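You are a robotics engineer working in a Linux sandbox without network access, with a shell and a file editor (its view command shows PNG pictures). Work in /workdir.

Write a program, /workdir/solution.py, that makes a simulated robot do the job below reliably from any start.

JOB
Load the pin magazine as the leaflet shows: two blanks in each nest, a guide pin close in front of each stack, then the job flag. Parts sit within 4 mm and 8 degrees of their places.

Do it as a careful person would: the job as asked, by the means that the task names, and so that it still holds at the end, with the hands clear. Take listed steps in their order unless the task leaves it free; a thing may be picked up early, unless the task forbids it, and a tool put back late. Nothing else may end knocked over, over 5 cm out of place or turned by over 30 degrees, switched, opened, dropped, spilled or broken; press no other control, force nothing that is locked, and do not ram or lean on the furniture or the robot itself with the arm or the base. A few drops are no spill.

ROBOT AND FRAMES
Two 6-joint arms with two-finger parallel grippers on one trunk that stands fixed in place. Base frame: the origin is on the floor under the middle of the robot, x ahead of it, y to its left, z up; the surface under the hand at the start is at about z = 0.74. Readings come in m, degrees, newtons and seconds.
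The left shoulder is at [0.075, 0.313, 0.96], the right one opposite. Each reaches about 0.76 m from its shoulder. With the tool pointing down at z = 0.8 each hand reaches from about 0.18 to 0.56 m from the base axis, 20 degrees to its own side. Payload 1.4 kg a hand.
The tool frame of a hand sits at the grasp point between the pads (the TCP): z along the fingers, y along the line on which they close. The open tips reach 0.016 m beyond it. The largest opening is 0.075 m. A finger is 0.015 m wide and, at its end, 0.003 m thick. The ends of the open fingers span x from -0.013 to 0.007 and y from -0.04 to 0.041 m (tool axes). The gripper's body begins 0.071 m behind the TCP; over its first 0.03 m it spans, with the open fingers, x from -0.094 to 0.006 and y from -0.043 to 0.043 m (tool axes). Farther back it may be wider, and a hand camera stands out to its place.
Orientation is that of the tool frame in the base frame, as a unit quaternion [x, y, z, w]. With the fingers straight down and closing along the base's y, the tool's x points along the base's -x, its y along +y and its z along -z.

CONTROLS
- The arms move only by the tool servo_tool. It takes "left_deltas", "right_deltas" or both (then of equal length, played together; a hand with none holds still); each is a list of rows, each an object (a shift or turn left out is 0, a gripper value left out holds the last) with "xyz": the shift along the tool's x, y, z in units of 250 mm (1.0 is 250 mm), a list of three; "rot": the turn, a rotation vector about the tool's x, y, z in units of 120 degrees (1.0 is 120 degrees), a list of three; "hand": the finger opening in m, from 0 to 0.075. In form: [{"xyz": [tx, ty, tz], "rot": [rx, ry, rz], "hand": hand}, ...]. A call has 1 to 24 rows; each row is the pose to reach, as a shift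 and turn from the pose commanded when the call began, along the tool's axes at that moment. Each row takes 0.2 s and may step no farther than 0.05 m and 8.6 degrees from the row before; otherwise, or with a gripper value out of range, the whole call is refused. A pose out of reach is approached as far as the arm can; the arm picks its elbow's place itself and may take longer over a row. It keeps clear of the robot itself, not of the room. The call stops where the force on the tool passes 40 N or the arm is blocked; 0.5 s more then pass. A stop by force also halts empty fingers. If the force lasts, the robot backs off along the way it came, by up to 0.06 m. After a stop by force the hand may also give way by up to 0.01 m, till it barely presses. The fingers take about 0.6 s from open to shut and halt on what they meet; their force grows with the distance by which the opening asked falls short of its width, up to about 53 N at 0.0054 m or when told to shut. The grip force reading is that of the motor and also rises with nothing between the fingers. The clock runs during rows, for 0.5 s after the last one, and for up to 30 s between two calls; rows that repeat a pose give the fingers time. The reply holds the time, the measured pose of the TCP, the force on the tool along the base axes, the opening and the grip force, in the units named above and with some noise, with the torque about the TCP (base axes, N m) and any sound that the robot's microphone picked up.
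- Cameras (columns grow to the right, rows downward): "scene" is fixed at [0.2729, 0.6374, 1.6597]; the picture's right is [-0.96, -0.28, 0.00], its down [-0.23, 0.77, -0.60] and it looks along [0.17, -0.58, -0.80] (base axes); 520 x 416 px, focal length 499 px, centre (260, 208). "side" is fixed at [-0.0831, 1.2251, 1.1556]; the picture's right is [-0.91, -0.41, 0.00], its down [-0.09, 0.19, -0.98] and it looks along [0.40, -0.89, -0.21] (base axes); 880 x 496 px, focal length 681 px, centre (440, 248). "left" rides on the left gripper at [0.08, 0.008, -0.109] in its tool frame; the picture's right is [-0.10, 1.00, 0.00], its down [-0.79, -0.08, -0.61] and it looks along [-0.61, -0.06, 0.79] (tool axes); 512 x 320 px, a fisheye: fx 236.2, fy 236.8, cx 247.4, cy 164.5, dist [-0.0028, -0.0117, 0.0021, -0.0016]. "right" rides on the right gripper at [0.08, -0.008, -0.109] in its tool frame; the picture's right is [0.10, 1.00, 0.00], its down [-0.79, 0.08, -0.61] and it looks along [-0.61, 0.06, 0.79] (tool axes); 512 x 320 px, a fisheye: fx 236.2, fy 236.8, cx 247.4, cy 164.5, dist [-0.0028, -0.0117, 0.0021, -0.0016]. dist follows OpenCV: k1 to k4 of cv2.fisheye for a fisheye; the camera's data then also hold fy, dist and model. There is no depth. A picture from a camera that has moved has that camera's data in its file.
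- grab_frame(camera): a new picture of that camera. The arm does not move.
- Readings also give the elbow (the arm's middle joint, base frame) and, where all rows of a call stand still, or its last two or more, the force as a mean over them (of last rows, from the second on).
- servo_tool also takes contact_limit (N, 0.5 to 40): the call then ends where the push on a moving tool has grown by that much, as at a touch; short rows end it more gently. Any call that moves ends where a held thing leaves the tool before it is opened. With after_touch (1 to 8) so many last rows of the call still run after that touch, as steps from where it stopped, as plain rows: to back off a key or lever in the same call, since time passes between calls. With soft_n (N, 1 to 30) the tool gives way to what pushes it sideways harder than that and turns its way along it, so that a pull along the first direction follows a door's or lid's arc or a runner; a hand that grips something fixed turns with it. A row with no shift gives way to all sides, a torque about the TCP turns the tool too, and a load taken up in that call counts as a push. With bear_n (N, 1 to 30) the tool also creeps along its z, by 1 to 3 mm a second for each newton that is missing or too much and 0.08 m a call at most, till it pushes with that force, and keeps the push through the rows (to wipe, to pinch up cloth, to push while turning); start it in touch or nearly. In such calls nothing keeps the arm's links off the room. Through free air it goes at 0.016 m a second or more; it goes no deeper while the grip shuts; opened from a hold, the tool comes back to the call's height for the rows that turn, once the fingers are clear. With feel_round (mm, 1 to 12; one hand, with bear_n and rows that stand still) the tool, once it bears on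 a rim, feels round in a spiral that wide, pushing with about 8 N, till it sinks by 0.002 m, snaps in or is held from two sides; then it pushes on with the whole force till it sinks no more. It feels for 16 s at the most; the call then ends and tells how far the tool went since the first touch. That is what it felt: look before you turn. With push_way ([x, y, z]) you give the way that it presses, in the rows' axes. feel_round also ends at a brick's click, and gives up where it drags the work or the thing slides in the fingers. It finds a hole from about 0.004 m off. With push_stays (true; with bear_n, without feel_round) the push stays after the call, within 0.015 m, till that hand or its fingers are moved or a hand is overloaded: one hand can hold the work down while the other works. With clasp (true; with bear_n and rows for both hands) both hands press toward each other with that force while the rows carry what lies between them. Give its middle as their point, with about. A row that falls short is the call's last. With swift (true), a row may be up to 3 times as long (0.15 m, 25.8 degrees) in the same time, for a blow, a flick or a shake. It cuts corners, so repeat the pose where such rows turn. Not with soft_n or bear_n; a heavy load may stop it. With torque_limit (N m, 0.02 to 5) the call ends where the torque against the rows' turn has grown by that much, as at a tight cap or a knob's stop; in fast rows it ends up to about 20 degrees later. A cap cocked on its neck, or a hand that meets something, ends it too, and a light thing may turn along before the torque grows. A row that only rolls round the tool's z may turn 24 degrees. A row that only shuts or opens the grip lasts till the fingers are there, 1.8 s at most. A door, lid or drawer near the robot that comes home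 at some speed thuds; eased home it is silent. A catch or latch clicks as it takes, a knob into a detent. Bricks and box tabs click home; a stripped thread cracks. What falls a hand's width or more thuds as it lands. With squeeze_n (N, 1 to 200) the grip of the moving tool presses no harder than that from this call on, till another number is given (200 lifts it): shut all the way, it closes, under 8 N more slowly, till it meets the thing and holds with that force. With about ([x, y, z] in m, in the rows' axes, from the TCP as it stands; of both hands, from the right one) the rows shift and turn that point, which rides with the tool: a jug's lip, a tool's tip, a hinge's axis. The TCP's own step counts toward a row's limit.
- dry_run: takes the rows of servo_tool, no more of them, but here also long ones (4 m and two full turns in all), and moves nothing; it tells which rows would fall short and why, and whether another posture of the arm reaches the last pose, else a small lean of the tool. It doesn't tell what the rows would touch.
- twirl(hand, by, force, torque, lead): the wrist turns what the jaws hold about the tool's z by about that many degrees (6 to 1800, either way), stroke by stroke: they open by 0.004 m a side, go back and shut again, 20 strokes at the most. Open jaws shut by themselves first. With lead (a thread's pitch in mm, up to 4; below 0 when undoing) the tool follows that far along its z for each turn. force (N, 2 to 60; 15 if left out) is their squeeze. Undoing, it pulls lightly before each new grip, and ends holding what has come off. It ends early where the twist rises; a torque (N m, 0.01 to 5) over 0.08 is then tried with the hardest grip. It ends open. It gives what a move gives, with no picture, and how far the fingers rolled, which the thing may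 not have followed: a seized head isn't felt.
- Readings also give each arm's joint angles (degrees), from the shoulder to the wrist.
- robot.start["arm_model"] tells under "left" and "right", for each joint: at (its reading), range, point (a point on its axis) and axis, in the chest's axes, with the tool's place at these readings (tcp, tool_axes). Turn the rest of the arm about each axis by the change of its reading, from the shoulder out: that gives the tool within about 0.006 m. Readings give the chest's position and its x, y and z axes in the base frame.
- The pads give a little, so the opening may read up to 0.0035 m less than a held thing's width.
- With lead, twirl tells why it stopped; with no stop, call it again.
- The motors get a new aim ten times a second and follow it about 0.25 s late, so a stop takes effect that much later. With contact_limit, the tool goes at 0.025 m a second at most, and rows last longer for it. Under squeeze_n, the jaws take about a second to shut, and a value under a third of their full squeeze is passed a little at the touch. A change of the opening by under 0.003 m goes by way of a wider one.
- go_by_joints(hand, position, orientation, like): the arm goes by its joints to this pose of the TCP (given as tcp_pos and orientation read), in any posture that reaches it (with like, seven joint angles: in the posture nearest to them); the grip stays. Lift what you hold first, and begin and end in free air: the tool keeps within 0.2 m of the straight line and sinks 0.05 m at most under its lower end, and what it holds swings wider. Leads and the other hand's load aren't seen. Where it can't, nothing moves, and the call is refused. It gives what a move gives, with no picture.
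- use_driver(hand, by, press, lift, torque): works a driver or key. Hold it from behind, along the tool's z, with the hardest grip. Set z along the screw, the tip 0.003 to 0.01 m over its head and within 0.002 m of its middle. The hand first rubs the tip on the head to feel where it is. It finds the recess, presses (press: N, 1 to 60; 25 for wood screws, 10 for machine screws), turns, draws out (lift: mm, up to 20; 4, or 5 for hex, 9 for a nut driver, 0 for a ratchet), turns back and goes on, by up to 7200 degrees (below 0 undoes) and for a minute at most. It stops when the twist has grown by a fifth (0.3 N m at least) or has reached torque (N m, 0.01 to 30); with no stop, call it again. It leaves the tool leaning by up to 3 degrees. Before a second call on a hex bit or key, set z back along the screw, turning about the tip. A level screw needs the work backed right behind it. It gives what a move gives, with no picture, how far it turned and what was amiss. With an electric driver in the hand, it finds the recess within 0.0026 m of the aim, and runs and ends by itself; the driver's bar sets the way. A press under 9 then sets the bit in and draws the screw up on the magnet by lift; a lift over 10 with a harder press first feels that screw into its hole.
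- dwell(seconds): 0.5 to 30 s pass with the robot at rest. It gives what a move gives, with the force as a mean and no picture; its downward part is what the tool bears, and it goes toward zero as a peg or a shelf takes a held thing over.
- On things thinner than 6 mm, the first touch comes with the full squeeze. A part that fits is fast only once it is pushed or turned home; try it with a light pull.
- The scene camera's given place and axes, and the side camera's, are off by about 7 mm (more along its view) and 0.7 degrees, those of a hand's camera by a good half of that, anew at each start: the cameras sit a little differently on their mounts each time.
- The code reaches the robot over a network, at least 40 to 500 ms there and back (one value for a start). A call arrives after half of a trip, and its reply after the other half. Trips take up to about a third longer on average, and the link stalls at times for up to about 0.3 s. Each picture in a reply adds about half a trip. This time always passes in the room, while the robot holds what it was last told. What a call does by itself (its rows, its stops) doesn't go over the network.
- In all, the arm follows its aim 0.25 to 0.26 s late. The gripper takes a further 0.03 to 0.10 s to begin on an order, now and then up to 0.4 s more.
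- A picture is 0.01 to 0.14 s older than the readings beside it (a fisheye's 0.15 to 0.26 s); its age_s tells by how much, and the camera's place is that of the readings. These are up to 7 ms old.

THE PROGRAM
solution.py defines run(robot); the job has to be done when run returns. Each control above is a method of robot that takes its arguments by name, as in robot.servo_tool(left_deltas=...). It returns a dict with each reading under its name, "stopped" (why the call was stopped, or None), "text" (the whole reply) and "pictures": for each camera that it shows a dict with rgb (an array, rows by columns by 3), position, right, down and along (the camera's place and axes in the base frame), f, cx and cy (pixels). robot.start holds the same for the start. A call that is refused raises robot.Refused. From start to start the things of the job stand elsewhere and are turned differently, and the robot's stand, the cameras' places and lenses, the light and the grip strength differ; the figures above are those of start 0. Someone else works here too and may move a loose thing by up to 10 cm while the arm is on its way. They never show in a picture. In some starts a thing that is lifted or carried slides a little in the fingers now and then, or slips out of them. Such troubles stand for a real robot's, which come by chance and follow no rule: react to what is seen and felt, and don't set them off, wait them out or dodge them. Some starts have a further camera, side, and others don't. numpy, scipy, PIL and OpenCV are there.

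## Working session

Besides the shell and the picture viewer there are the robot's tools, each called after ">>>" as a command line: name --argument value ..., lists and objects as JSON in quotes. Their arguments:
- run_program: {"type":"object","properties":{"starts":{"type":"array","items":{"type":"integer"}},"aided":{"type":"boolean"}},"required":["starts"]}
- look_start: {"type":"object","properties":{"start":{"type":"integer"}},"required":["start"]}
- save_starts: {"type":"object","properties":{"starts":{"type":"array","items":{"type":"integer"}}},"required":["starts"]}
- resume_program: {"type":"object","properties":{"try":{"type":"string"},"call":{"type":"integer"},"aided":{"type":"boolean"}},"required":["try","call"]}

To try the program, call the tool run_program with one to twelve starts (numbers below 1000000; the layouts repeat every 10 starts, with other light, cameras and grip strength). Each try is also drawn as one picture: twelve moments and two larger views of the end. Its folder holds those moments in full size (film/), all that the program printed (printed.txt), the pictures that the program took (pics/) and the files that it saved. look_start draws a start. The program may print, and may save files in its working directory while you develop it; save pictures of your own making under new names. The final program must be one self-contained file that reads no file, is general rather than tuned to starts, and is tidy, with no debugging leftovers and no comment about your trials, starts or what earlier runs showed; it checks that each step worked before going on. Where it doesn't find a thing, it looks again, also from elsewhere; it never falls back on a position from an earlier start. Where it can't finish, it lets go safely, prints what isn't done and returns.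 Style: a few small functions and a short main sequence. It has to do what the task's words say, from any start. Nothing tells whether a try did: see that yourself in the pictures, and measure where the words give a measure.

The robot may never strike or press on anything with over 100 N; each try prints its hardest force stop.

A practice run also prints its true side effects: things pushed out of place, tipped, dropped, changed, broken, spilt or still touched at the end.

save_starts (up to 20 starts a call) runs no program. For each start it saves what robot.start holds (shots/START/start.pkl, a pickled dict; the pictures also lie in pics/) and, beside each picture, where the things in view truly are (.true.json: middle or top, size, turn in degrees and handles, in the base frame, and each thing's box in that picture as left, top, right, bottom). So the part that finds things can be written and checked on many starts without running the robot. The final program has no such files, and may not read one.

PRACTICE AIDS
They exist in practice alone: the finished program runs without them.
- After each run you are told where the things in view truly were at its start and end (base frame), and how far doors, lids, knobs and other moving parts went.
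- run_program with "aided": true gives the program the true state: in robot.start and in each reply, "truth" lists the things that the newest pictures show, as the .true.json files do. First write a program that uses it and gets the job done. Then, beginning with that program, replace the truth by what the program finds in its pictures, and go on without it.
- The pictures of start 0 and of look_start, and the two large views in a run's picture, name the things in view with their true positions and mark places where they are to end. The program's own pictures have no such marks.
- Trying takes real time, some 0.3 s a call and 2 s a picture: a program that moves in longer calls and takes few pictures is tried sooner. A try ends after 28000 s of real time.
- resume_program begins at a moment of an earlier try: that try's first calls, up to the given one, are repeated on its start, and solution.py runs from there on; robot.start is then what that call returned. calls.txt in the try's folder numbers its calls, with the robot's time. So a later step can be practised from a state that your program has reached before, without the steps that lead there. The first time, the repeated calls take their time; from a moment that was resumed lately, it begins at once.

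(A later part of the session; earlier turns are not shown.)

>>> run_program --starts '[50,51,53,55,56,58]' --aided true

```text
start 50: the program ran to its end; ended at 1438 s after 795 calls; force stops 0; side effects: mg small was dropped, not set down; mg small was dropped, not set down; mg large was dropped, not set down; mg small was dropped, not set down; mg large was dropped, not set down; picture: runs/035_start50/film.png
truly, at the start (base frame, m): pin magazine middle [0.453, 0.081, 0.789], turned -69.0 degrees; large blank middle [0.347, -0.154, 0.756], turned -89.0 degrees; large blank middle [0.539, -0.378, 0.756], turned 132.0 degrees; small blank middle [0.431, -0.25, 0.756], turned -41.0 degrees; small blank middle [0.661, -0.157, 0.756], turned 79.0 degrees; small blank middle [0.532, -0.141, 0.756], turned 10.0 degrees; small blank middle [0.337, -0.222, 0.756], turned -26.0 degrees; large blank middle [0.651, -0.268, 0.756], turned -142.0 degrees; large blank middle [0.518, -0.238, 0.756], turned 46.0 degrees; guide pin middle [0.578, 0.416, 0.792], turned -121.0 degrees; guide pin middle [0.555, 0.377, 0.792], turned -121.0 degrees; guide pin middle [0.531, 0.339, 0.792], turned -121.0 degrees; guide pin middle [0.621, 0.39, 0.792], turned -121.0 degrees; job flag middle [0.574, 0.313, 0.781], turned -121.0 degrees; pin rack middle [0.576, 0.364, 0.753], turned -121.0 degrees
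truly, at the end (base frame, m): pin magazine middle [0.453, 0.081, 0.789], turned -69.0 degrees; large blank middle [0.51, -0.036, 0.812], turned 7.0 degrees; large blank middle [0.416, 0.205, 0.78], turned 163.0 degrees; small blank middle [0.487, 0.048, 0.812], turned 7.0 degrees; small blank middle [0.487, 0.048, 0.78], turned 92.0 degrees; small blank middle [0.455, 0.128, 0.78], turned 21.0 degrees; small blank middle [0.455, 0.128, 0.812], turned 107.0 degrees; large blank middle [0.51, -0.036, 0.78], turned -119.0 degrees; large blank middle [0.415, 0.204, 0.812], turned -56.0 degrees; guide pin middle [0.463, 0.039, 0.792], turned -170.0 degrees; guide pin middle [0.432, 0.119, 0.792], turned -108.0 degrees; guide pin middle [0.48, -0.047, 0.792], turned 78.0 degrees; guide pin middle [0.385, 0.193, 0.792], turned -108.0 degrees; job flag middle [0.42, 0.068, 0.781], turned -68.0 degrees
nger between the fingers.
Setback: dropped.
Setback: the guide pin is no longer between the fingers.
Setback: dropped.
Setback: the guide pin is no longer between the fingers.
The magazine is loaded.

start 51: the program ran to its end; ended at 1940 s after 920 calls; force stops 0; side effects: mg large on the floor; picture: runs/035_start51/film.png
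truly, at the start (base frame, m): pin magazine middle [0.561, -0.043, 0.789], turned -76.0 degrees; large blank middle [0.421, -0.278, 0.756], turned -76.0 degrees; large blank middle [0.625, -0.492, 0.756], turned -96.0 degrees; small blank middle [0.4, -0.381, 0.756], turned -47.0 degrees; small blank middle [0.642, -0.267, 0.756], turned -78.0 degrees; small blank middle [0.561, -0.324, 0.756], turned 21.0 degrees; small blank middle [0.462, -0.473, 0.756], turned -41.0 degrees; large blank middle [0.728, -0.387, 0.756], turned 9.0 degrees; large blank middle [0.57, -0.406, 0.756], turned 20.0 degrees; guide pin middle [0.448, 0.353, 0.792], turned -121.0 degrees; guide pin middle [0.425, 0.314, 0.792], turned -121.0 degrees; guide pin middle [0.402, 0.276, 0.792], turned -121.0 degrees; guide pin middle [0.491, 0.327, 0.792], turned -121.0 degrees; job flag middle [0.444, 0.25, 0.781], turned -121.0 degrees; pin rack middle [0.446, 0.301, 0.753], turned -121.0 degrees
truly, at the end (base frame, m): pin magazine middle [0.561, -0.043, 0.789], turned -76.0 degrees; large blank middle [0.603, -0.165, 0.78], turned -81.0 degrees; large blank middle [0.536, 0.089, 0.78], turned -60.0 degrees; small blank middle [0.591, -0.08, 0.812], turned 19.0 degrees; small blank middle [0.57, 0.004, 0.812], turned -123.0 degrees; small blank middle [0.591, -0.08, 0.78], turned -4.0 degrees; small blank middle [0.57, 0.004, 0.78], turned -7.0 degrees; large blank middle [0.194, -0.655, 0.025], turned -68.0 degrees; large blank middle [0.535, -0.263, 0.765], turned -170.0 degrees; guide pin middle [0.566, -0.086, 0.792], turned 132.0 degrees; guide pin middle [0.545, -0.003, 0.792], turned -110.0 degrees; guide pin middle [0.572, -0.173, 0.792], turned -166.0 degrees; guide pin middle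 [0.508, 0.076, 0.792], turned -154.0 degrees; job flag middle [0.527, -0.052, 0.781], turned -76.0 degrees
 the small blank is no longer between the fingers.
Setback: the guide pin does not go into its hole.
Setback: dropped.
Setback: the guide pin is no longer between the fingers.
The magazine is loaded.

start 53: the program ran to its end; ended at 1327 s after 688 calls; force stops 0; side effects: mg large was dropped, not set down; mg small was dropped, not set down; mg large was dropped, not set down; mg small was dropped, not set down; mg small was dropped, not set down; mg large was dropped, not set down; picture: runs/035_start53/film.png
truly, at the start (base frame, m): pin magazine middle [0.53, 0.138, 0.789], turned -8.0 degrees; large blank middle [0.42, 0.013, 0.756], turned -98.0 degrees; large blank middle [0.67, -0.292, 0.756], turned -72.0 degrees; small blank middle [0.437, -0.08, 0.756], turned 37.0 degrees; small blank middle [0.719, -0.105, 0.756], turned -70.0 degrees; small blank middle [0.639, -0.06, 0.756], turned -24.0 degrees; small blank middle [0.486, -0.289, 0.756], turned 41.0 degrees; large blank middle [0.705, -0.209, 0.756], turned 21.0 degrees; large blank middle [0.525, -0.116, 0.756], turned 17.0 degrees; guide pin middle [0.5, 0.541, 0.792], turned -102.0 degrees; guide pin middle [0.49, 0.497, 0.792], turned -102.0 degrees; guide pin middle [0.481, 0.453, 0.792], turned -102.0 degrees; guide pin middle [0.549, 0.53, 0.792], turned -102.0 degrees; job flag middle [0.53, 0.442, 0.781], turned -102.0 degrees; pin rack middle [0.515, 0.492, 0.753], turned -102.0 degrees
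truly, at the end (base frame, m): pin magazine middle [0.53, 0.138, 0.789], turned -8.0 degrees; large blank middle [0.659, 0.131, 0.78], turned -15.0 degrees; large blank middle [0.404, 0.167, 0.812], turned 21.0 degrees; small blank middle [0.489, 0.164, 0.78], turned 88.0 degrees; small blank middle [0.575, 0.152, 0.812], turned -17.0 degrees; small blank middle [0.575, 0.151, 0.78], turned 40.0 degrees; small blank middle [0.49, 0.164, 0.812], turned 157.0 degrees; large blank middle [0.659, 0.131, 0.812], turned 123.0 degrees; large blank middle [0.404, 0.167, 0.78], turned -52.0 degrees; guide pin middle [0.572, 0.127, 0.792], turned 142.0 degrees; guide pin middle [0.487, 0.139, 0.792], turned -68.0 degrees; guide pin middle [0.655, 0.099, 0.792], turned -15.0 degrees; guide pin middle [0.399, 0.135, 0.792], turned 134.0 degrees; job flag middle [0.531, 0.393, 0.775], turned -90.0 degrees
as.
Setback: the job flag is not where it was.
Setback: the job flag is not where it was.
Setback: the job flag is not where it was.
Setback: the job flag is not where it was.
The magazine is loaded.

start 55: the program ran to its end; ended at 1953 s after 803 calls; force stops 0; side effects: mg small was dropped, not set down; mg small was dropped, not set down; mg pin was dropped, not set down; mg large was dropped, not set down; picture: runs/035_start55/film.png
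truly, at the start (base frame, m): pin magazine middle [0.533, 0.086, 0.789], turned -31.0 degrees; large blank middle [0.545, -0.142, 0.756], turned -92.0 degrees; large blank middle [0.642, -0.412, 0.756], turned -124.0 degrees; small blank middle [0.439, -0.232, 0.756], turned 47.0 degrees; small blank middle [0.681, -0.097, 0.756], turned -21.0 degrees; small blank middle [0.571, -0.253, 0.756], turned -42.0 degrees; small blank middle [0.403, -0.301, 0.756], turned -18.0 degrees; large blank middle [0.751, -0.213, 0.756], turned 11.0 degrees; large blank middle [0.658, -0.314, 0.756], turned 41.0 degrees; guide pin middle [0.494, 0.42, 0.792], turned -73.0 degrees; guide pin middle [0.507, 0.377, 0.792], turned -73.0 degrees; guide pin middle [0.52, 0.334, 0.792], turned -73.0 degrees; guide pin middle [0.541, 0.434, 0.792], turned -73.0 degrees; job flag middle [0.568, 0.348, 0.781], turned -73.0 degrees; pin rack middle [0.531, 0.384, 0.753], turned -73.0 degrees
truly, at the end (base frame, m): pin magazine middle [0.534, 0.086, 0.789], turned -31.0 degrees; large blank middle [0.429, 0.161, 0.78], turned 100.0 degrees; large blank middle [0.65, 0.03, 0.78], turned -64.0 degrees; small blank middle [0.507, 0.125, 0.812], turned 89.0 degrees; small blank middle [0.506, 0.125, 0.78], turned 26.0 degrees; small blank middle [0.581, 0.081, 0.78], turned -3.0 degrees; small blank middle [0.581, 0.081, 0.812], turned -17.0 degrees; large blank middle [0.65, 0.03, 0.812], turned 68.0 degrees; large blank middle [0.428, 0.162, 0.812], turned 113.0 degrees; guide pin middle [0.412, 0.134, 0.792], turned -28.0 degrees; guide pin middle [0.634, 0.002, 0.792], turned 169.0 degrees; guide pin middle [0.494, 0.104, 0.792], turned -20.0 degrees; guide pin middle [0.734, 0.15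, 0.746], turned 176.0 degrees; job flag middle [0.516, 0.056, 0.781], turned -31.0 degrees
a guide pin to its place.
Setback: no grip brings a guide pin to its place.
Setback: no grip brings a guide pin to its place.
Setback: no grip brings a guide pin to its place.
The magazine is loaded.

start 56: the program ran to its end; ended at 1223 s after 650 calls; force stops 0; side effects: mg large was dropped, not set down; mg pin was dropped, not set down; mg large was dropped, not set down; mg small was dropped, not set down; mg small was dropped, not set down; picture: runs/035_start56/film.png
truly, at the start (base frame, m): pin magazine middle [0.498, 0.033, 0.789], turned -108.0 degrees; large blank middle [0.392, -0.203, 0.756], turned -80.0 degrees; large blank middle [0.696, -0.389, 0.756], turned -85.0 degrees; small blank middle [0.49, -0.256, 0.756], turned -63.0 degrees; small blank middle [0.648, -0.209, 0.756], turned -56.0 degrees; small blank middle [0.579, -0.198, 0.756], turned -77.0 degrees; small blank middle [0.378, -0.277, 0.756], turned 77.0 degrees; large blank middle [0.677, -0.304, 0.756], turned 27.0 degrees; large blank middle [0.588, -0.343, 0.756], turned 13.0 degrees; guide pin middle [0.52, 0.412, 0.792], turned -98.0 degrees; guide pin middle [0.514, 0.367, 0.792], turned -98.0 degrees; guide pin middle [0.507, 0.323, 0.792], turned -98.0 degrees; guide pin middle [0.57, 0.404, 0.792], turned -98.0 degrees; job flag middle [0.557, 0.315, 0.781], turned -98.0 degrees; pin rack middle [0.538, 0.363, 0.753], turned -98.0 degrees
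truly, at the end (base frame, m): pin magazine middle [0.498, 0.033, 0.789], turned -108.0 degrees; large blank middle [0.548, 0.151, 0.78], turned -93.0 degrees; large blank middle [0.469, -0.094, 0.812], turned -120.0 degrees; small blank middle [0.504, -0.015, 0.812], turned -130.0 degrees; small blank middle [0.531, 0.067, 0.812], turned -11.0 degrees; small blank middle [0.531, 0.067, 0.78], turned -118.0 degrees; small blank middle [0.504, -0.014, 0.78], turned -146.0 degrees; large blank middle [0.548, 0.155, 0.812], turned 59.0 degrees; large blank middle [0.469, -0.094, 0.78], turned -67.0 degrees; guide pin middle [0.48, -0.007, 0.792], turned -128.0 degrees; guide pin middle [0.518, 0.162, 0.792], turned -127.0 degrees; guide pin middle [0.514, 0.173, 0.81], turned -108.0 degrees; guide pin middle [0.438, -0.084, 0.792], turned 27.0 degrees; job flag middle [0.465, 0.043, 0.781], turned -108.0 degrees
nger between the fingers.
Setback: dropped.
Setback: the guide pin is no longer between the fingers.
Setback: dropped.
Setback: the guide pin is no longer between the fingers.
The magazine is loaded.

start 58: the program ran to its end; ended at 1924 s after 838 calls; force stops 0; side effects: mg small was dropped, not set down; mg large was dropped, not set down; mg large was dropped, not set down; mg small was dropped, not set down; mg small was dropped, not set down; picture: runs/035_start58/film.png
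truly, at the start (base frame, m): pin magazine middle [0.495, -0.06, 0.789], turned -153.0 degrees; large blank middle [0.385, -0.257, 0.756], turned -102.0 degrees; large blank middle [0.565, -0.432, 0.756], turned -111.0 degrees; small blank middle [0.495, -0.276, 0.756], turned 64.0 degrees; small blank middle [0.66, -0.243, 0.756], turned -37.0 degrees; small blank middle [0.555, -0.257, 0.756], turned 7.0 degrees; small blank middle [0.391, -0.338, 0.756], turned 20.0 degrees; large blank middle [0.654, -0.352, 0.756], turned -9.0 degrees; large blank middle [0.572, -0.325, 0.756], turned 1.0 degrees; guide pin middle [0.567, 0.394, 0.792], turned -101.0 degrees; guide pin middle [0.558, 0.35, 0.792], turned -101.0 degrees; guide pin middle [0.549, 0.306, 0.792], turned -101.0 degrees; guide pin middle [0.616, 0.384, 0.792], turned -101.0 degrees; job flag middle [0.598, 0.296, 0.781], turned -101.0 degrees; pin rack middle [0.582, 0.345, 0.753], turned -101.0 degrees
truly, at the end (base frame, m): pin magazine middle [0.495, -0.06, 0.789], turned -153.0 degrees; large blank middle [0.615, -0.013, 0.78], turned -166.0 degrees; large blank middle [0.45, -0.18, 0.756], turned -140.0 degrees; small blank middle [0.465, -0.098, 0.78], turned 169.0 degrees; small blank middle [0.542, -0.059, 0.78], turned -41.0 degrees; small blank middle [0.542, -0.059, 0.812], turned -3.0 degrees; small blank middle [0.465, -0.097, 0.812], turned 177.0 degrees; large blank middle [0.384, -0.128, 0.78], turned -62.0 degrees; large blank middle [0.519, 0.085, 0.765], turned 14.0 degrees; guide pin middle [0.567, 0.394, 0.792], turned -101.0 degrees; guide pin middle [0.558, 0.35, 0.792], turned -101.0 degrees; guide pin middle [0.549, 0.306, 0.792], turned -101.0 degrees; guide pin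 middle [0.568, 0.08, 0.746], turned -43.0 degrees; job flag middle [0.598, 0.296, 0.781], turned -101.0 degrees
l.
Setback: the right hand stays 5 mm off its goal.
Setback: the right hand stays 7 mm off its goal.
Not done: the guide pin of nest 4, the guide pin of nest 2, the guide pin of nest 3, the job flag.
```

```bash
cd /workdir && ls && wc -l src/* && ls runs 2>/dev/null | tail -20; cat ev.sh; cat build.py
```

```text
L1.py
build.py
dbg.py
dev.py
dr.py
ed.py
ev.sh
fall.py
fits.pkl
fits2.pkl
kin.py
lay.py
lg.sh
lib0.py
lib1.py
mont.py
mont2.py
obs.pkl
ov.py
pas.py
pics
rp.py
runs
seen.pkl
sheet.py
shots
solution.py
src
src_v1
src_v2
src_v3
src_v4
src_v5
src_v6
st.py
start0
t1.py
t10.py
t11.py
t12.py
t13.py
t14.py
t15.py
t16.py
t17.py
t18.py
t19.py
t2.py
t20.py
t21.py
t22.py
t23.py
t24.py
t25.py
t26.py
t27.py
t28.py
t29.py
t3.py
t30.py
t31.py
t32.py
t33.py
t34.py
t35.py
t36.py
t37.py
t38.py
t39.py
t4.py
t40.py
t5.py
t6.py
t7.py
t8.py
t9.py
tf.py
tf2.py
tf3.py
th.py
tm.py
tp.py
tp2.py
tq.py
tq2.py
ts.py
v
vis0.py
vis1.py
x1.py
x2.py
x3.py
x4.py
x5.py
x6.py
x7.py
x8.py
z.py
zc.py
zm.py
  316 src/1_geometry.py
  599 src/2_vision.py
  249 src/3_arm.py
  220 src/4_plan.py
  360 src/5_job.py
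 1744 total
033_start80
033_start81
033_start82
033_start83
033_start84
033_start85
033_start86
033_start87
033_start88
033_start89
034_start14
034_start34
034_start84
034_start94
035_start50
035_start51
035_start53
035_start55
035_start56
035_start58
#!/bin/bash
# ev.sh run [lines] [from]
grep -E "depth|SETB|MOVE|FOUND|LOST|DROP|closed|cpu|REPLY|Trace|Error" runs/$1/out.txt | awk -F'[][]' -v a=${3:-9} '$2+0>=a || $2==""' | sed -e 's/guide pin/pin/g; s/job flag/flag/g; s/ the / /g; s/work_on //; s/ off \[.*//; s/  */ /g' | cut -c1-130 | uniq -f1 | head -${2:-30}
import glob,sys
src=''.join(open(f).read() for f in sorted(glob.glob('/workdir/src/*.py')))
dev=src+'\n'+open('/workdir/dbg.py').read()
open('/workdir/dev.py','w').write(dev)
mode=sys.argv[1] if len(sys.argv)>1 else 'none'
if mode=='final':
    open('/workdir/solution.py','w').write(''.join(l for l in src.splitlines(True) if not l.rstrip().endswith('#D')).rstrip()+'\n')
elif mode!='none':
    extra=open(mode).read() if mode!='dev' else ''
    open('/workdir/solution.py','w').write(dev+extra+'''
_run=run
def run(robot):
    import contextlib,traceback
    r=Recorder(robot); t=_tm.process_time()
    with open('out.txt','w') as f, contextlib.redirect_stdout(f):
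        try: _run(r)
        except Exception: print(traceback.format_exc())
        finally: DBG('cpu',round(_tm.process_time()-t)); r.save()
    print(''.join(l for l in open('out.txt') if not l.startswith(('[','      see')))[-200:])
''')
```

```bash
cd /workdir && cat src/5_job.py
```

```text
# ---------------------------------------------------------------- the job

TRIES = 15
# Views of the magazine: how far along it, from what distance, at what pitch and swing of the hand.
BEARINGS = ((0, 0.34, 15, 0), (0, 0.3, 40, 0), (0.08, 0.26, 25, 35), (-0.08, 0.26, 25, -35))
# Views of the table: the bearing from the left arm's base, the distance from it and the pitch of the hand.
SWEEP = ((-25, 0.5, 15), (10, 0.5, 15), (-5, 0.64, 30), (-50, 0.42, 5), (40, 0.42, 5), (-5, 0.36, 0))
# Aims for a hole, in mm ahead of the hand: under load the foot of a pin skates away from it.
PECKS = (-0.5, -1.2, 0.2, -2, 1, -3)


def tool_for(move, front, lift, ahead=0):
    """The tool's pose that holds the part some mm in front of its end, above it and ahead of the hand."""
    tool = move.end @ inv(move.part.local)
    shift = np.array([0, -front, lift]) + ahead * np.cross(tool[:3, 1], UP)
    return move.seat.parent.pose @ shifted(tool, shift * MM)


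class Loader:
    def __init__(self, robot):
        self.scene = Scene(robot)
        self.arms = self.scene.arms
        self.troubles = (Setback, robot.Refused)
        self.tries = Counter()

    @property
    def held(self):
        return [arm.held for arm in self.arms if arm.held]

    def attempt(self, step, *arguments):
        try:
            step(*arguments)
        except self.troubles as trouble:
            DBG("SETBACK", step.__name__, trouble)  #D
            print(f"Setback: {trouble}.")
            return False
        return True

    def make_way(self, arm=None):
        for other in self.arms:
            if other is not arm:
                other.park()

    def look(self, arm, *wanted, again=True):
        """Take a picture with a hand and sight what it shows; tells whether the wanted things were found."""
        scene, view = self.scene, arm.view()
        near = sorted(scene.bodies, key=lambda body: norm(place_of(body.pose) - place_of(arm.pose)))
        wanted = [body for body in wanted if body.shape]
        loose = [body for body in near if body in wanted or body.parent is scene.table]
        found = {body: scene.track(view, body, body in loose, 0.5 if body in wanted else 0.8)
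                 for body in dict.fromkeys([scene.magazine, scene.rack, *wanted, *near[:7]]) if body in near}
        lost = [body for body in loose if body.misses >= 2 and body not in self.held]
        if any(body.parent is scene.rack for body in lost) and not found[scene.rack]:
            lost = [scene.rack]
        for body in lost:
            DBG("LOST", body.shape.name)  #D
            body.lose()
        gone = [body.shape.name for body in wanted if body not in scene.bodies]
        scene.survey(view)
        if gone:
            raise Setback(f"the {gone[0]} is not where it was")
        DBG("look", arm.side, DBG.true(scene, wanted[0]) if wanted else "", "F", arm.force)  #D
        if again and any(found[body] is False for body in wanted):
            scene.belief.widen(arm.slack, 3 * SLACK)
            return self.look(arm, *wanted, again=False)
        return all(found[body] for body in wanted)

    def look_at(self, arm, point, distance, pitch, swing=0, wanted=()):
        self.make_way(arm)
        arm.face(point, distance, pitch * DEG, swing * DEG)
        self.look(arm, *wanted)

    def visit(self, body, swing=0):
        """Look with the nearer hand at where a body is, or last was."""
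        point = level(place_of(body.pose)) + (TABLE + 0.03) * UP
        arm = min(self.arms, key=lambda arm: norm(point - arm.linkage.base))
        pitch = np.interp(norm(level(point) - arm.linkage.base), (0.35, 0.7), (0, 35))
        self.attempt(self.look_at, arm, point, 0.28, pitch, swing, [body] * (body in self.scene.bodies))

    def look_from_afar(self):
        scene = self.scene
        self.make_way()
        for name in scene.cameras:
            view = scene.fixed_view(name)
            for body in scene.bodies:
                scene.sight(view, body, 0.75)
            scene.survey(view)
        DBG("survey", len(scene.missing))  #D

    def search(self, wanted):
        """Look for wanted things that are missing: where they last were, all over the table, and from afar."""
        for swing, body in product((0, 35, -35), wanted):
            if not body.parent and body.was_seen:
                self.visit(body, swing)
        for views, arm in product((SWEEP[:2], SWEEP[2:]), self.arms):
            for angle, distance, pitch in views:
                if not all(body.parent for body in wanted):
                    base = arm.linkage.base
                    point = base + distance * heading(np.sign(base[1]) * angle * DEG) + TABLE * UP
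                    self.attempt(self.look_at, arm, point, 0.32, pitch)
        if not all(body.parent for body in wanted):
            self.look_from_afar()

    def get_bearings(self):
        """Find the things, and learn the errors of each arm from several views of the magazine."""
        magazine = self.scene.magazine
        self.look_from_afar()
        for arm, (along, distance, pitch, swing) in product(self.arms, BEARINGS):
            self.search([magazine])
            if not magazine.parent:
                raise Setback("the magazine is nowhere to be seen")
            self.attempt(self.look_at, arm, place_of(magazine.pose @ frame((along, 0, 0.03))), distance, pitch, swing)
            if not swing:
                arm.sight_fingers(arm.view())
        self.search(self.scene.things)

    def home_in(self, arm, wanted, goal_now, tolerance, point=PAD):
        """Creep and look by turns until a picture confirms that the tool is at the goal."""
        for _ in range(4):
            arm.settle(goal_now(), tolerance, point)
            seen = self.look(arm, *wanted)
            off = norm(apply(goal_now() - arm.pose, point[None])[0, :2])
            if seen and off < 1.6 * tolerance:
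                return
        if off > 3 * tolerance:
            raise Setback(f"the {arm.side} hand stays {off / MM:.0f} mm off its goal")

    def check_room(self, move, tool, gap):
        points, skip = jaw_points(move.part.shape, move.grip, gap), stack_of(self.scene, move.part)
        if self.scene.clearance(tool, points, skip) < -2 * MM - BRUSH * is_lying(move.start):
            raise Setback("something is in the hand's way")

    def approach(self, arm, part, goal_now, opening):
        """Bring the opened hand to a pose just over a part, and make sure that the part is there."""
        arm.cross_to(goal_now())
        arm.grip(opening)
        self.look(arm, part)
        arm.line(goal_now())
        if not self.look(arm, part):
            part.lose()
            raise Setback(f"the {part.shape.name} does not show clearly")

    def grasp(self, move):
        arm, part, grip = move.arm, move.part, move.grip
        part.put(part.parent, move.start, 0.6 * looseness(part, move.start))
        width, gap = width_of(part.shape, grip), RELEASE_GAP if move.slides else PICK_GAP
        top = apply(part.pose, shape_points(part.shape))[:, 2].max()
        over = (top - apply(part.pose @ grip, TIP_CORNERS)[:, 2].min() + 14 * MM) * UP
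        self.approach(arm, part, lambda: shifted(part.pose @ grip, over), width + gap)
        self.check_room(move, part.pose @ grip, gap)
        arm.settle(shifted(part.pose @ grip, over), gap / 7)
        arm.line(part.pose @ grip, 0.01)
        self.home_in(arm, [part], lambda: part.pose @ grip, 1.2 * MM)
        arm.grip(0)
        DBG("closed", arm.opening, arm.force)  #D
        if not 0.8 * width - 2 * MM < arm.opening < width + 2 * MM:
            shut = arm.opening
            part.lose()
            arm.grip(width + gap)
            raise Setback(f"the fingers shut to {shut / MM:.0f} mm on a {part.shape.name}")
        play = pose_of(*twist_of(inv(arm.pose) @ part.pose @ grip) * [1, 0, 1, 0, 1, 0])
        part.put(arm, play @ inv(grip), (1 + is_lying(part.pose)) * spread((1.2, 0.5, 1.2), (0.4, 0.8, 0.4)))
        arm.load = part.shape.weight

    def bring(self, move, stand_off, hover):
        """Carry the part through the air till it hovers just in front of its seat."""
        arm, wanted = move.arm, [move.part, move.seat.parent]
        arm.line(shifted(arm.pose, 35 * MM * UP), 0.007)
        arm.cross_to(tool_for(move, stand_off, hover))
        self.look(arm, *wanted)
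        if not self.scene.is_free(move.seat):
            raise Setback("something is in the part's way")
        arm.line(tool_for(move, stand_off, hover + 8), 0.015)
        self.look(arm, *wanted)
        arm.line(tool_for(move, stand_off / 4, hover + 2), 0.008)

    def line_up(self, move, tolerance, *offsets):
        self.home_in(move.arm, [move.part, move.seat.parent], lambda: tool_for(move, *offsets), tolerance,
                     place_of(move.part.local))

    def set_down(self, move):
        """Lower the part with a small push backward, so that a blank lies against its fixed pins."""
        if move.slides:
            move.arm.line(tool_for(move, 1.5, 3), 0.005, free=False)
        else:
            self.bring(move, 20, 3)
        self.line_up(move, MM, 1.5, 3)
        move.arm.line(tool_for(move, -2, 1), 0.002, free=False)
        move.arm.load = 0
        move.arm.line(tool_for(move, -2, -1), 0.002, free=False)

    def insert(self, move):
        """Lower a pin or the flag into its hole; if it catches on the rim, lift it and aim a little aside."""
        arm, part, plate = move.arm, move.part, move.seat.parent
        rim = PLATE - move.end[2, 3] / MM

        def depth():
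            self.look(arm, part, plate)
            DBG("depth", ahead, place_of(inv(plate.pose @ move.seat.pose) @ part.pose) / MM + [0, 0, HOLE_FLOOR - PLATE])  #D
            return PLATE - (inv(plate.pose) @ part.pose)[2, 3] / MM

        self.bring(move, 8, rim + 5)
        for ahead in PECKS:
            self.line_up(move, 0.8 * MM, 0, rim + 5, ahead)
            for push in (0, 2.5):
                arm.line(tool_for(move, 0, rim - 4, ahead), 0.003, free=False, push=push)
            if depth() > 1.5:
                arm.line(tool_for(move, 0, 0), 0.003, free=False)
                if depth() > 6.5:
                    return
            arm.line(tool_for(move, 0, rim + 7), 0.005, free=False)
            self.scene.belief.widen(part.slot, spread(0, (0, 1.5, 0)))
            self.look(arm, part, plate)
        raise Setback(f"the {part.shape.name} does not go into its hole")

    def let_go(self, move):
        arm, part, seat = move.arm, move.part, move.seat
        stands = is_blank(part.shape) and not is_lying(seat.pose)
        rest = shifted(seat.pose, stands * level(place_of(inv(seat.parent.pose) @ part.pose - seat.pose)))
        width = width_of(part.shape, inv(part.local))
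        part.put(seat.parent, rest, 0.6 * looseness(seat, rest) + in_hole(seat) * spread(2.5 * UP, 0))
        arm.grip(width + RELEASE_GAP)
        arm.load = 0
        arm.line(shifted(arm.pose, 0.04 * UP - 4 * MM * seat.parent.pose[:3, 1]), 0.008)
        if stands and arm.pose[2, 2] > -0.65:  # a flat hand sees it only edge-on
            arm.face(place_of(part.pose), 0.24, 25 * DEG)
        self.look(arm, part)

    def carry(self, move):
        DBG("MOVE", move.seat.name, move.arm.side, round(move.cost, 1), "slide" * move.slides, "pitch", round(np.degrees(np.arccos(-move.grip[2, 2]))), "spin", round(wrapped(bearing(move.end[:3, 1]) - np.pi) / DEG), "tip", apply(move.grip, TIP[None])[0] * 1e3, "off", place_of(move.end - move.seat.pose) * 1e3)  #D
        self.make_way(move.arm)
        if not move.arm.held:
            self.grasp(move)
        if in_hole(move.seat):
            self.insert(move)
        else:
            self.set_down(move)
        self.let_go(move)

    def nudge(self, move):
        arm, part = move.arm, move.part
        DBG("MOVE nudge", arm.side, round(move.cost, 1), "pitch", round(np.degrees(np.arccos(-move.start[2, 2]))), "roll", round(np.degrees(np.arcsin(move.start[2, 1]))), place_of(move.end - part.pose) / MM)  #D

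        def start(lift=0.0):
            return shifted(move.start, place_of(part.pose) + lift * UP)

        self.make_way(arm)
        self.approach(arm, part, lambda: start(0.03), WIDEST)
        arm.settle(start(0.03), 3 * MM, tries=3)
        arm.line(start(), 0.005)
        arm.settle(start(), 2 * MM, tries=3)
        arm.follow(arm.angles + move.sweep, free=False)
        arm.line(shifted(arm.pose, 0.04 * UP), 0.008)
        part.put(None, move.end, 0)
        self.look(arm)
        self.search([part])
        DBG("nudged", place_of(part.pose - move.end) / MM)  #D

    def put_aside(self):
        for part, spot in zip(self.held, free_spots(self.scene, 1)):
            part.parent.lay_down(spot)

    def parts_for(self, seat):
        """The parts to choose from: what is held, what is nearly in place, what is astray, or the spare ones."""
        scene = self.scene
        if self.held or scene.occupant(seat)[0]:
            return self.held or [scene.occupant(seat)[0]]
        seated = [scene.occupant(other)[0] for other in scene.seats]
        spare = [body for body in scene.bodies if body.shape is seat.shape and body not in seated]
        astray = [body for body in spare if is_lying(body.pose)
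                  or body.parent is not scene.rack and body.pose[2, 3] > TABLE + 3 * MM]
        if not spare or not scene.magazine.parent:
            raise Setback(f"no {seat.shape.name} is in sight" if scene.magazine.parent else "the magazine is gone")
        return astray[:1] or spare

    def moves_for(self, parts, seat):
        scene = self.scene
        there = scene.occupant(seat)[0] if seat else None
        if parts == [there] and is_blank(seat.shape):
            return [slides(scene, there, seat)]
        fits = seat and parts[0].shape is seat.shape and there in (None, parts[0])
        return carries(scene, parts, seat if fits else None)

    def work_on(self, seat):
        """Make one move toward filling a seat; without a seat, put aside what is held."""
        DBG.states[DBG.n] = dump_state(self)  #D
        variety = 0.5 * max(self.tries[seat.name] - 3, 0) if seat else 2
        parts, random = self.parts_for(seat), self.scene.belief.random
        move = (cheapest(self.moves_for(parts, seat), random, variety)
                or not self.held and cheapest(clearings(self.scene, parts), random, variety))
        if not move:
            self.put_aside()
            for part in parts:
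                self.visit(part)
            raise Setback(f"no grip brings a {parts[0].shape.name} to its place")
        if isinstance(move, Nudge):
            self.nudge(move)
        else:
            self.carry(move)

    def recover(self):
        """After a setback, feel what is still held and look for what is missing."""
        for part in self.held:
            arm = part.parent
            if not self.attempt(arm.grip, 0) and arm.opening < EMPTY:
                part.lose()
        self.search(self.scene.things)

    def open_seats(self, current=None):
        """The seats whose part is not in place; the current one is judged more strictly at first."""
        return [seat for seat in self.scene.seats if self.scene.occupant(seat)[1]
                > (min(0.4 + 0.1 * self.tries[seat.name], 0.9) if seat is current else 0.9)]

    def inspect(self):
        """Look over the loaded magazine with both hands; a part that neither finds counts as missing."""
        scene = self.scene
        parts = [body for body in scene.bodies if body.shape.tip_heights]
        for body in parts:
            body.misses = 0
        for arm in self.arms:
            self.make_way(arm)
            arm.face(place_of(scene.magazine.pose) + 0.05 * UP, 0.28, 25 * DEG)
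            view = arm.view()
            for body in scene.bodies:
                scene.track(view, body, False)
            DBG("inspect", [body.misses for body in parts])  #D
        for body in parts:
            DBG("final", body.shape.name, DBG.true(scene, body))  #D
            if body.misses == len(self.arms):
                body.lose()

    def load(self):
        seat = None
        while seats := self.open_seats(seat):
            seat = seats[0]
            self.tries[seat.name] += 1
            if self.tries[seat.name] > TRIES:
                return
            if not self.attempt(self.work_on, seat):
                self.attempt(self.recover)
            if not self.open_seats(seat):
                self.attempt(self.inspect)

    def finish(self):
        """Put down what is held, clear the hands away and report."""
        for _ in range(2):
            if self.held and not self.attempt(self.work_on, None):
                self.attempt(self.recover)
        self.attempt(self.put_aside)
        self.attempt(self.make_way)
        left = [seat.name for seat in self.open_seats()]
        print(f"Not done: {', '.join(left)}." if left else "The magazine is loaded.")


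def run(robot):
    loader = Loader(robot)
    if loader.attempt(loader.get_bearings):
        loader.load()
    loader.finish()
```

```bash
cd /workdir && cat src/1_geometry.py
```

```text
"""Load the pin magazine: eight blanks, four guide pins and the job flag, in the leaflet's order.

The arms read their own poses only roughly, so one Kalman filter estimates the errors of arms and
cameras together with the places of all things, from their outlines in the pictures. Grips are
chosen by search: reach is short, and the hand has little room between the pins.
"""
from collections import Counter, namedtuple
from functools import cached_property, lru_cache
from itertools import product

import cv2
import numpy as np
from numpy.linalg import inv, norm
from scipy.spatial.distance import cdist
from scipy.spatial.transform import Rotation

MM = 0.001
DEG = np.pi / 180
TABLE = 0.74
X, Y, UP = np.eye(3)


class Setback(Exception):
    """A step did not work out; the message tells what was seen or felt."""


# ---------------------------------------------------------------- poses

def frame(shift=(0, 0, 0), turn=(0, 0, 0)):
    """Poses (4 x 4) from shifts and rotation vectors."""
    shift, turn = np.broadcast_arrays(np.asarray(shift, float), np.asarray(turn, float))
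    pose = np.zeros(shift.shape[:-1] + (4, 4))
    turns = Rotation.from_rotvec(turn.reshape(-1, 3).copy()).as_matrix()
    pose[..., :3, :3] = turns.reshape(shift.shape + (3,))
    pose[..., :3, 3] = shift
    pose[..., 3, 3] = 1
    return pose


def turn_of(pose):
    turns = Rotation.from_matrix(pose[..., :3, :3].reshape(-1, 3, 3)).as_rotvec()
    return turns.reshape(pose.shape[:-2] + (3,))


def place_of(pose):
    return pose[..., :3, 3]


def twist_of(pose):
    return np.concatenate([place_of(pose), turn_of(pose)], -1)


@lru_cache
def pose_of(*twist):
    return frame(twist[:3], twist[3:])


def apply(pose, points):
    return points @ np.swapaxes(pose[..., :3, :3], -1, -2) + pose[..., None, :3, 3]


def shifted(pose, shift):
    return frame(shift) @ pose


def unit(v):
    return v / (norm(v, axis=-1, keepdims=True) + 1e-12)


def level(v):
    return v * np.array([1, 1, 0])


def heading(angle):
    return np.stack([np.cos(angle), np.sin(angle), 0 * angle], -1)


def bearing(v):
    return np.arctan2(v[..., 1], v[..., 0])


def wrapped(angle):
    return (angle + np.pi) % (2 * np.pi) - np.pi


def spread(shift_mm, turn_deg):
    """Six standard deviations of a pose, in m and rad."""
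    return np.r_[np.ones(3) * shift_mm * MM, np.ones(3) * turn_deg * DEG]


def hand_turn(spin, pitch):
    """The tool tipped by pitch from straight down toward the bearing spin; the jaws close level."""
    spin, pitch = np.broadcast_arrays(spin, pitch)
    return frame(turn=spin[..., None] * UP) @ frame(turn=(np.pi - pitch[..., None]) * Y)


# ---------------------------------------------------------------- shapes

# An upright box or cylinder; foot is the middle of its underside, chamfer a width and a depth.
Solid = namedtuple("Solid", "foot half height is_round chamfer")
# Tip heights: how many mm above its foot the fingertips may be on a gripped thing, the firmer grip first.
Shape = namedtuple("Shape", "name material solids holes tip_heights weight", defaults=((), (), 0))
Seat = namedtuple("Seat", "name shape parent pose")


def box(foot, length, width, height):
    return Solid(np.array(foot) * MM, np.array([length, width]) * MM / 2, height * MM, False, None)


def rod(foot, diameter, height, chamfer):
    return Solid(np.array(foot) * MM, np.full(2, diameter * MM / 2), height * MM, True, np.array(chamfer) * MM)


# The magazine's own axes, in mm: x along its row of nests, y toward its fixed pins.
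NESTS = (-129, -43, 43, 129)
PLATE, HOLE_FLOOR, BLANK_HEIGHT = 24, 6, 32
BACK_ROW, INNER_ROW, OUTER_ROW, FLAG_ROW = 36.8, -5.4, -21.4, -35
HOLE_RADIUS = 6.4 * MM
RACK_HOLES = np.array([(x, y, HOLE_FLOOR) for x, y in ((-45, -25), (0, -25), (45, -25), (-45, 25), (45, 25))]) * MM

MAGAZINE = Shape(
    "magazine", "black",
    [box((0, 0, 2), 356, 110, PLATE - 2)]
    + [rod((x + side, BACK_ROW, HOLE_FLOOR), 11.85, 92, (4, 4)) for x in NESTS for side in (-17, 17)],
    np.array([(x, y, PLATE - 0.5) for x, y in [*product(NESTS, (INNER_ROW, OUTER_ROW)), (0, FLAG_ROW)]]) * MM)
LABELS = [box((x, -46, PLATE - 1), 54, 18, 1) for x in NESTS]
RACK = Shape("rack", "blue", [box((0, 0, 0), 134, 94, 26)])
LARGE = Shape("large blank", "metal", [rod((0, 0, 0), 50, BLANK_HEIGHT, (1.2, 1.2))], (), (12, 20, 24), 1.7)
SMALL = Shape("small blank", "metal", [rod((0, 0, 0), 35.9, BLANK_HEIGHT, (1.2, 1.2))], (), (12, 20, 24), 0.9)
PIN = Shape("guide pin", "metal", [rod((0, 0, 0), 11.85, 92, (2.5, 2.3))], (), (70, 77), 0.7)
FLAG = Shape("job flag", "yellow", [rod((0, 0, 0), 12, 36.5, (2, 3)), box((0, 0, 36.5), 29.4, 10.8, 33)],
             (), (46, 55), 0.2)
BEAM = box((70, 0, 740), 230, 860, 142)  # the robot's own, with the room under it

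# A finger in the tool's axes: at each z its thickness and the x of its slanted edge.
FINGER_Z = np.array([-55, -36, -24, -18, -10, -5, 4, 16]) * MM
FINGER_THICKNESS = np.array([23.8, 17.5, 12.3, 9.7, 7.5, 6.1, 4.75, 2.6]) * MM
FINGER_SLANT = np.array([-94, -50, -33.2, -29.5, -24.6, -21.3, -15.4, -4]) * MM
TIP = np.array([6.5, 0, 16]) * MM
TIP_CORNERS = np.array([TIP, (FINGER_SLANT[-1], 0, TIP[2])])
PAD = np.array([0, 0, 6]) * MM
WIDEST = 75 * MM


def is_blank(shape):
    return shape is LARGE or shape is SMALL


def is_lying(pose):
    return bool(pose[2, 2] < 0.6)


def in_hole(thing):
    """Whether a part, or a seat, is a pin's or the flag's in the magazine or the rack."""
    return not is_blank(thing.shape) and thing.parent.shape is not None


def laid_down(shape):
    """The pose of a part that lies along x with its middle over the origin."""
    length, radius = shape.solids[-1].foot[2] + shape.solids[-1].height, shape.solids[0].half[0]
    return frame((-length / 2, 0, radius), np.pi / 2 * Y) @ frame(turn=np.pi / 2 * UP)


def seats_of(magazine):
    """The places to fill, in the leaflet's order."""
    nests = [(n, NESTS[n - 1], shape, row) for shape, row, numbers in
             ((LARGE, OUTER_ROW, (1, 4)), (SMALL, INNER_ROW, (2, 3))) for n in numbers]
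    seats = []
    for (layer, word), (n, x, shape, _) in product(enumerate(("lower", "upper")), nests):
        y = BACK_ROW - np.sqrt((shape.solids[0].half[0] / MM + 6) ** 2 - 17 ** 2)
        seats.append((f"the {word} blank of nest {n}", shape, (x, y, PLATE + layer * BLANK_HEIGHT)))
    seats += [(f"the guide pin of nest {n}", PIN, (x, row, HOLE_FLOOR)) for n, x, _, row in nests]
    seats.append(("the job flag", FLAG, (0, FLAG_ROW, HOLE_FLOOR)))
    return [Seat(name, shape, magazine, frame(np.array(place) * MM)) for name, shape, place in seats]


def lattice(xs, ys, zs):
    return np.stack(np.meshgrid(xs, ys, zs, indexing="ij"), -1).reshape(-1, 3)


@lru_cache
def finger_points(opening, side):
    rows = []
    for z in np.r_[16:-20:-4, -20:-56:-7] * MM:
        xs = np.linspace(np.interp(z, FINGER_Z, FINGER_SLANT), TIP[0], 4)
        ys = opening / 2 + np.linspace(0, np.interp(z, FINGER_Z, FINGER_THICKNESS), 2 + (z < -0.02))
        rows.append(lattice(xs, side * ys, [z]))
    return np.vstack(rows)


def palm_points(opening):
    half = max(opening / 2 + 26 * MM, 50 * MM)
    return lattice(np.array([-96, -40, -15, 9]) * MM, np.linspace(-half, half, 11), [-0.055, -0.07, -0.085])


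@lru_cache
def hand_points(opening):
    """Points on fingers, palm, wrist and camera; the camera's lie a little outside it."""
    edge = np.array([-13, 0, 13]) * MM
    camera = apply(frame((0.087, 0, -0.118), -37 * DEG * Y), lattice(edge, 1.7 * edge, edge))
    stalk = lattice(np.arange(-0.01, 0.08, 0.01), edge, [-0.112])
    wrist = lattice([-0.01], 2 * edge, np.arange(-0.2, -0.09, 0.015))
    return np.vstack([finger_points(opening, 1), finger_points(opening, -1), palm_points(opening),
                      camera, stalk, wrist])


def solid_points(solid, rings=4):
    ring = heading(np.arange(0, 360, 22.5) * DEG)
    if not solid.is_round:
        ring /= abs(ring).max(1, keepdims=True)
    return np.vstack([solid.foot + ring * np.r_[solid.half, 0] + z * UP for z in np.linspace(0, solid.height, rings)])


def shape_points(shape, rings=4):
    return np.vstack([solid_points(solid, rings) for solid in shape.solids])


def solid_distance(solid, points):
    """How far points lie outside a solid; below zero inside it."""
    p = points - solid.foot
    if solid.is_round:
        side = np.hypot(p[..., 0], p[..., 1]) - solid.half[0]
    else:
        over = abs(p[..., :2]) - solid.half
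        side = norm(np.maximum(over, 0), axis=-1) + np.minimum(over.max(-1), 0)
    end = abs(p[..., 2] - solid.height / 2) - solid.height / 2
    return np.hypot(np.maximum(side, 0), np.maximum(end, 0)) + np.minimum(np.maximum(side, end), 0)


def solid_hides(solid, eye, points):
    """Whether the solid, a little widened, lies between the eye and each point."""
    start, ray, half = eye - solid.foot, points - eye + 1e-9, solid.half + 1.5 * MM
    slabs = np.sort([(np.r_[-half, -MM] - start) / ray, (np.r_[half, solid.height - MM] - start) / ray], 0)
    enter, leave = slabs[0].max(1), slabs[1].min(1)
    if solid.is_round:
        square, along = (ray[:, :2] ** 2).sum(1), ray[:, :2] @ start[:2]
        root = np.sqrt(np.maximum(along ** 2 - square * (start[:2] @ start[:2] - half[0] ** 2), 0))
        enter, leave = np.maximum(enter, (-along - root) / square), np.minimum(leave, (root - along) / square)
    return (enter < leave) & (enter < 1) & (leave > 0)


# ---------------------------------------------------------------- outlines
# An outline has one row for each edge point: place, tangent, outward direction and polarity
# (1: brighter outside, -1: darker outside, 0: any change of colour).

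def edge_rows(points, tangent, outward, polarity):
    return np.column_stack([*np.broadcast_arrays(points, tangent, outward), np.full(len(points), polarity)])


def line_edge(a, b, outward, step, polarity=0):
    count = max(2, int(norm(b - a) / step))
    return edge_rows(a + np.outer(np.arange(count) + 0.5, b - a) / count, unit(b - a), outward, polarity)


def arc_edge(centre, radius, middle, half_angle, step, polarity=0):
    count = max(3, int(2 * half_angle * radius / step))
    out = heading(middle + half_angle * ((2 * np.arange(count) + 1) / count - 1))
    return edge_rows(centre + radius * out, np.cross(UP, out), out, polarity)


def rod_outline(solid, eye, step, dark):
    radius, (width, depth), to_eye = solid.half[0], solid.chamfer, eye - solid.foot
    near, facing = bearing(to_eye), np.arccos(min(radius / norm(to_eye[:2]), 0.95))
    rows = []
    for out in heading(near + np.array([-facing, facing])):
        foot = solid.foot + radius * out
        rows.append(line_edge(foot + depth * UP, foot + (solid.height - depth) * UP, out, step, dark))
    ends, top = [(0, -1), (solid.height, 1)], solid.foot + solid.height * UP
    if depth > 2 * MM and norm(eye - top) < 0.16:  # the chamfer's near edges show better than the far rim
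        rows += [arc_edge(top, radius - width, near, 0.9, step), arc_edge(top - depth * UP, radius, near, 0.9, step)]
        ends, step = ends[:1], 0.7 * step
    for z, sign in ends:
        beyond = sign * (to_eye[2] - z)
        middle, half_angle = (near + np.pi, np.pi - facing) if beyond > 0 else (near, facing)
        rim = arc_edge(solid.foot + (z - sign * depth) * UP, radius, middle, 0.9 * half_angle, step)
        out = rim[:, 6:9]
        chamfer_seen = depth * (out @ to_eye - radius) + width * beyond > 0
        rim[:, :3] += (chamfer_seen != (beyond > 0))[:, None] * (sign * depth * UP - width * out)
        rim[:, 6:9] += sign * UP
        rows.append(rim)
    return np.vstack(rows)


def box_outline(solid, eye, step, dark):
    corners = solid.foot + np.array([(-1, -1, 0), (1, -1, 0), (1, 1, 0), (-1, 1, 0)]) * np.r_[solid.half, 0]
    faces, top = np.array([-Y, X, Y, -X]), solid.height * UP
    seen = ((eye - corners) * faces).sum(1) > 0
    from_above = eye[2] > solid.foot[2] + solid.height
    rows = []
    for i, (a, b) in enumerate(zip(corners, np.roll(corners, -1, 0))):
        if seen[i]:
            rows += [line_edge(a, b, faces[i], step, dark), line_edge(a + top, b + top, faces[i], 2 * step, -dark)]
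        elif from_above:
            rows.append(line_edge(a + top, b + top, faces[i], step, dark))
        if seen[i] != seen[i - 1]:
            rows.append(line_edge(a, a + top, faces[i] + faces[i - 1], step, dark))
    return np.vstack(rows)


def holes_outline(holes, step):
    rows = np.vstack([arc_edge(hole, HOLE_RADIUS, 0, np.pi, step, 1) for hole in holes])
    to_neighbour = np.sort(norm(rows[:, None, :3] - holes, axis=2), 1)[:, 1]
    return rows[to_neighbour > HOLE_RADIUS + 4.5 * MM]


def fingers_outline(opening):
    rows = []
    for side in (1, -1):
        inner = np.column_stack([FINGER_SLANT, np.full(len(FINGER_Z), side * opening / 2), FINGER_Z])
        outer = inner * [0, 1, 1] + TIP[0] * X + np.outer(side * FINGER_THICKNESS, Y)
        inner = np.vstack([inner[2:], TIP + side * opening / 2 * Y])
        for chain, out in ((outer[1:], side * Y), (inner, -side * Y)):
            rows += [line_edge(a, b, out, 2 * MM, 1) for a, b in zip(chain, chain[1:])]
    return np.vstack(rows)
```

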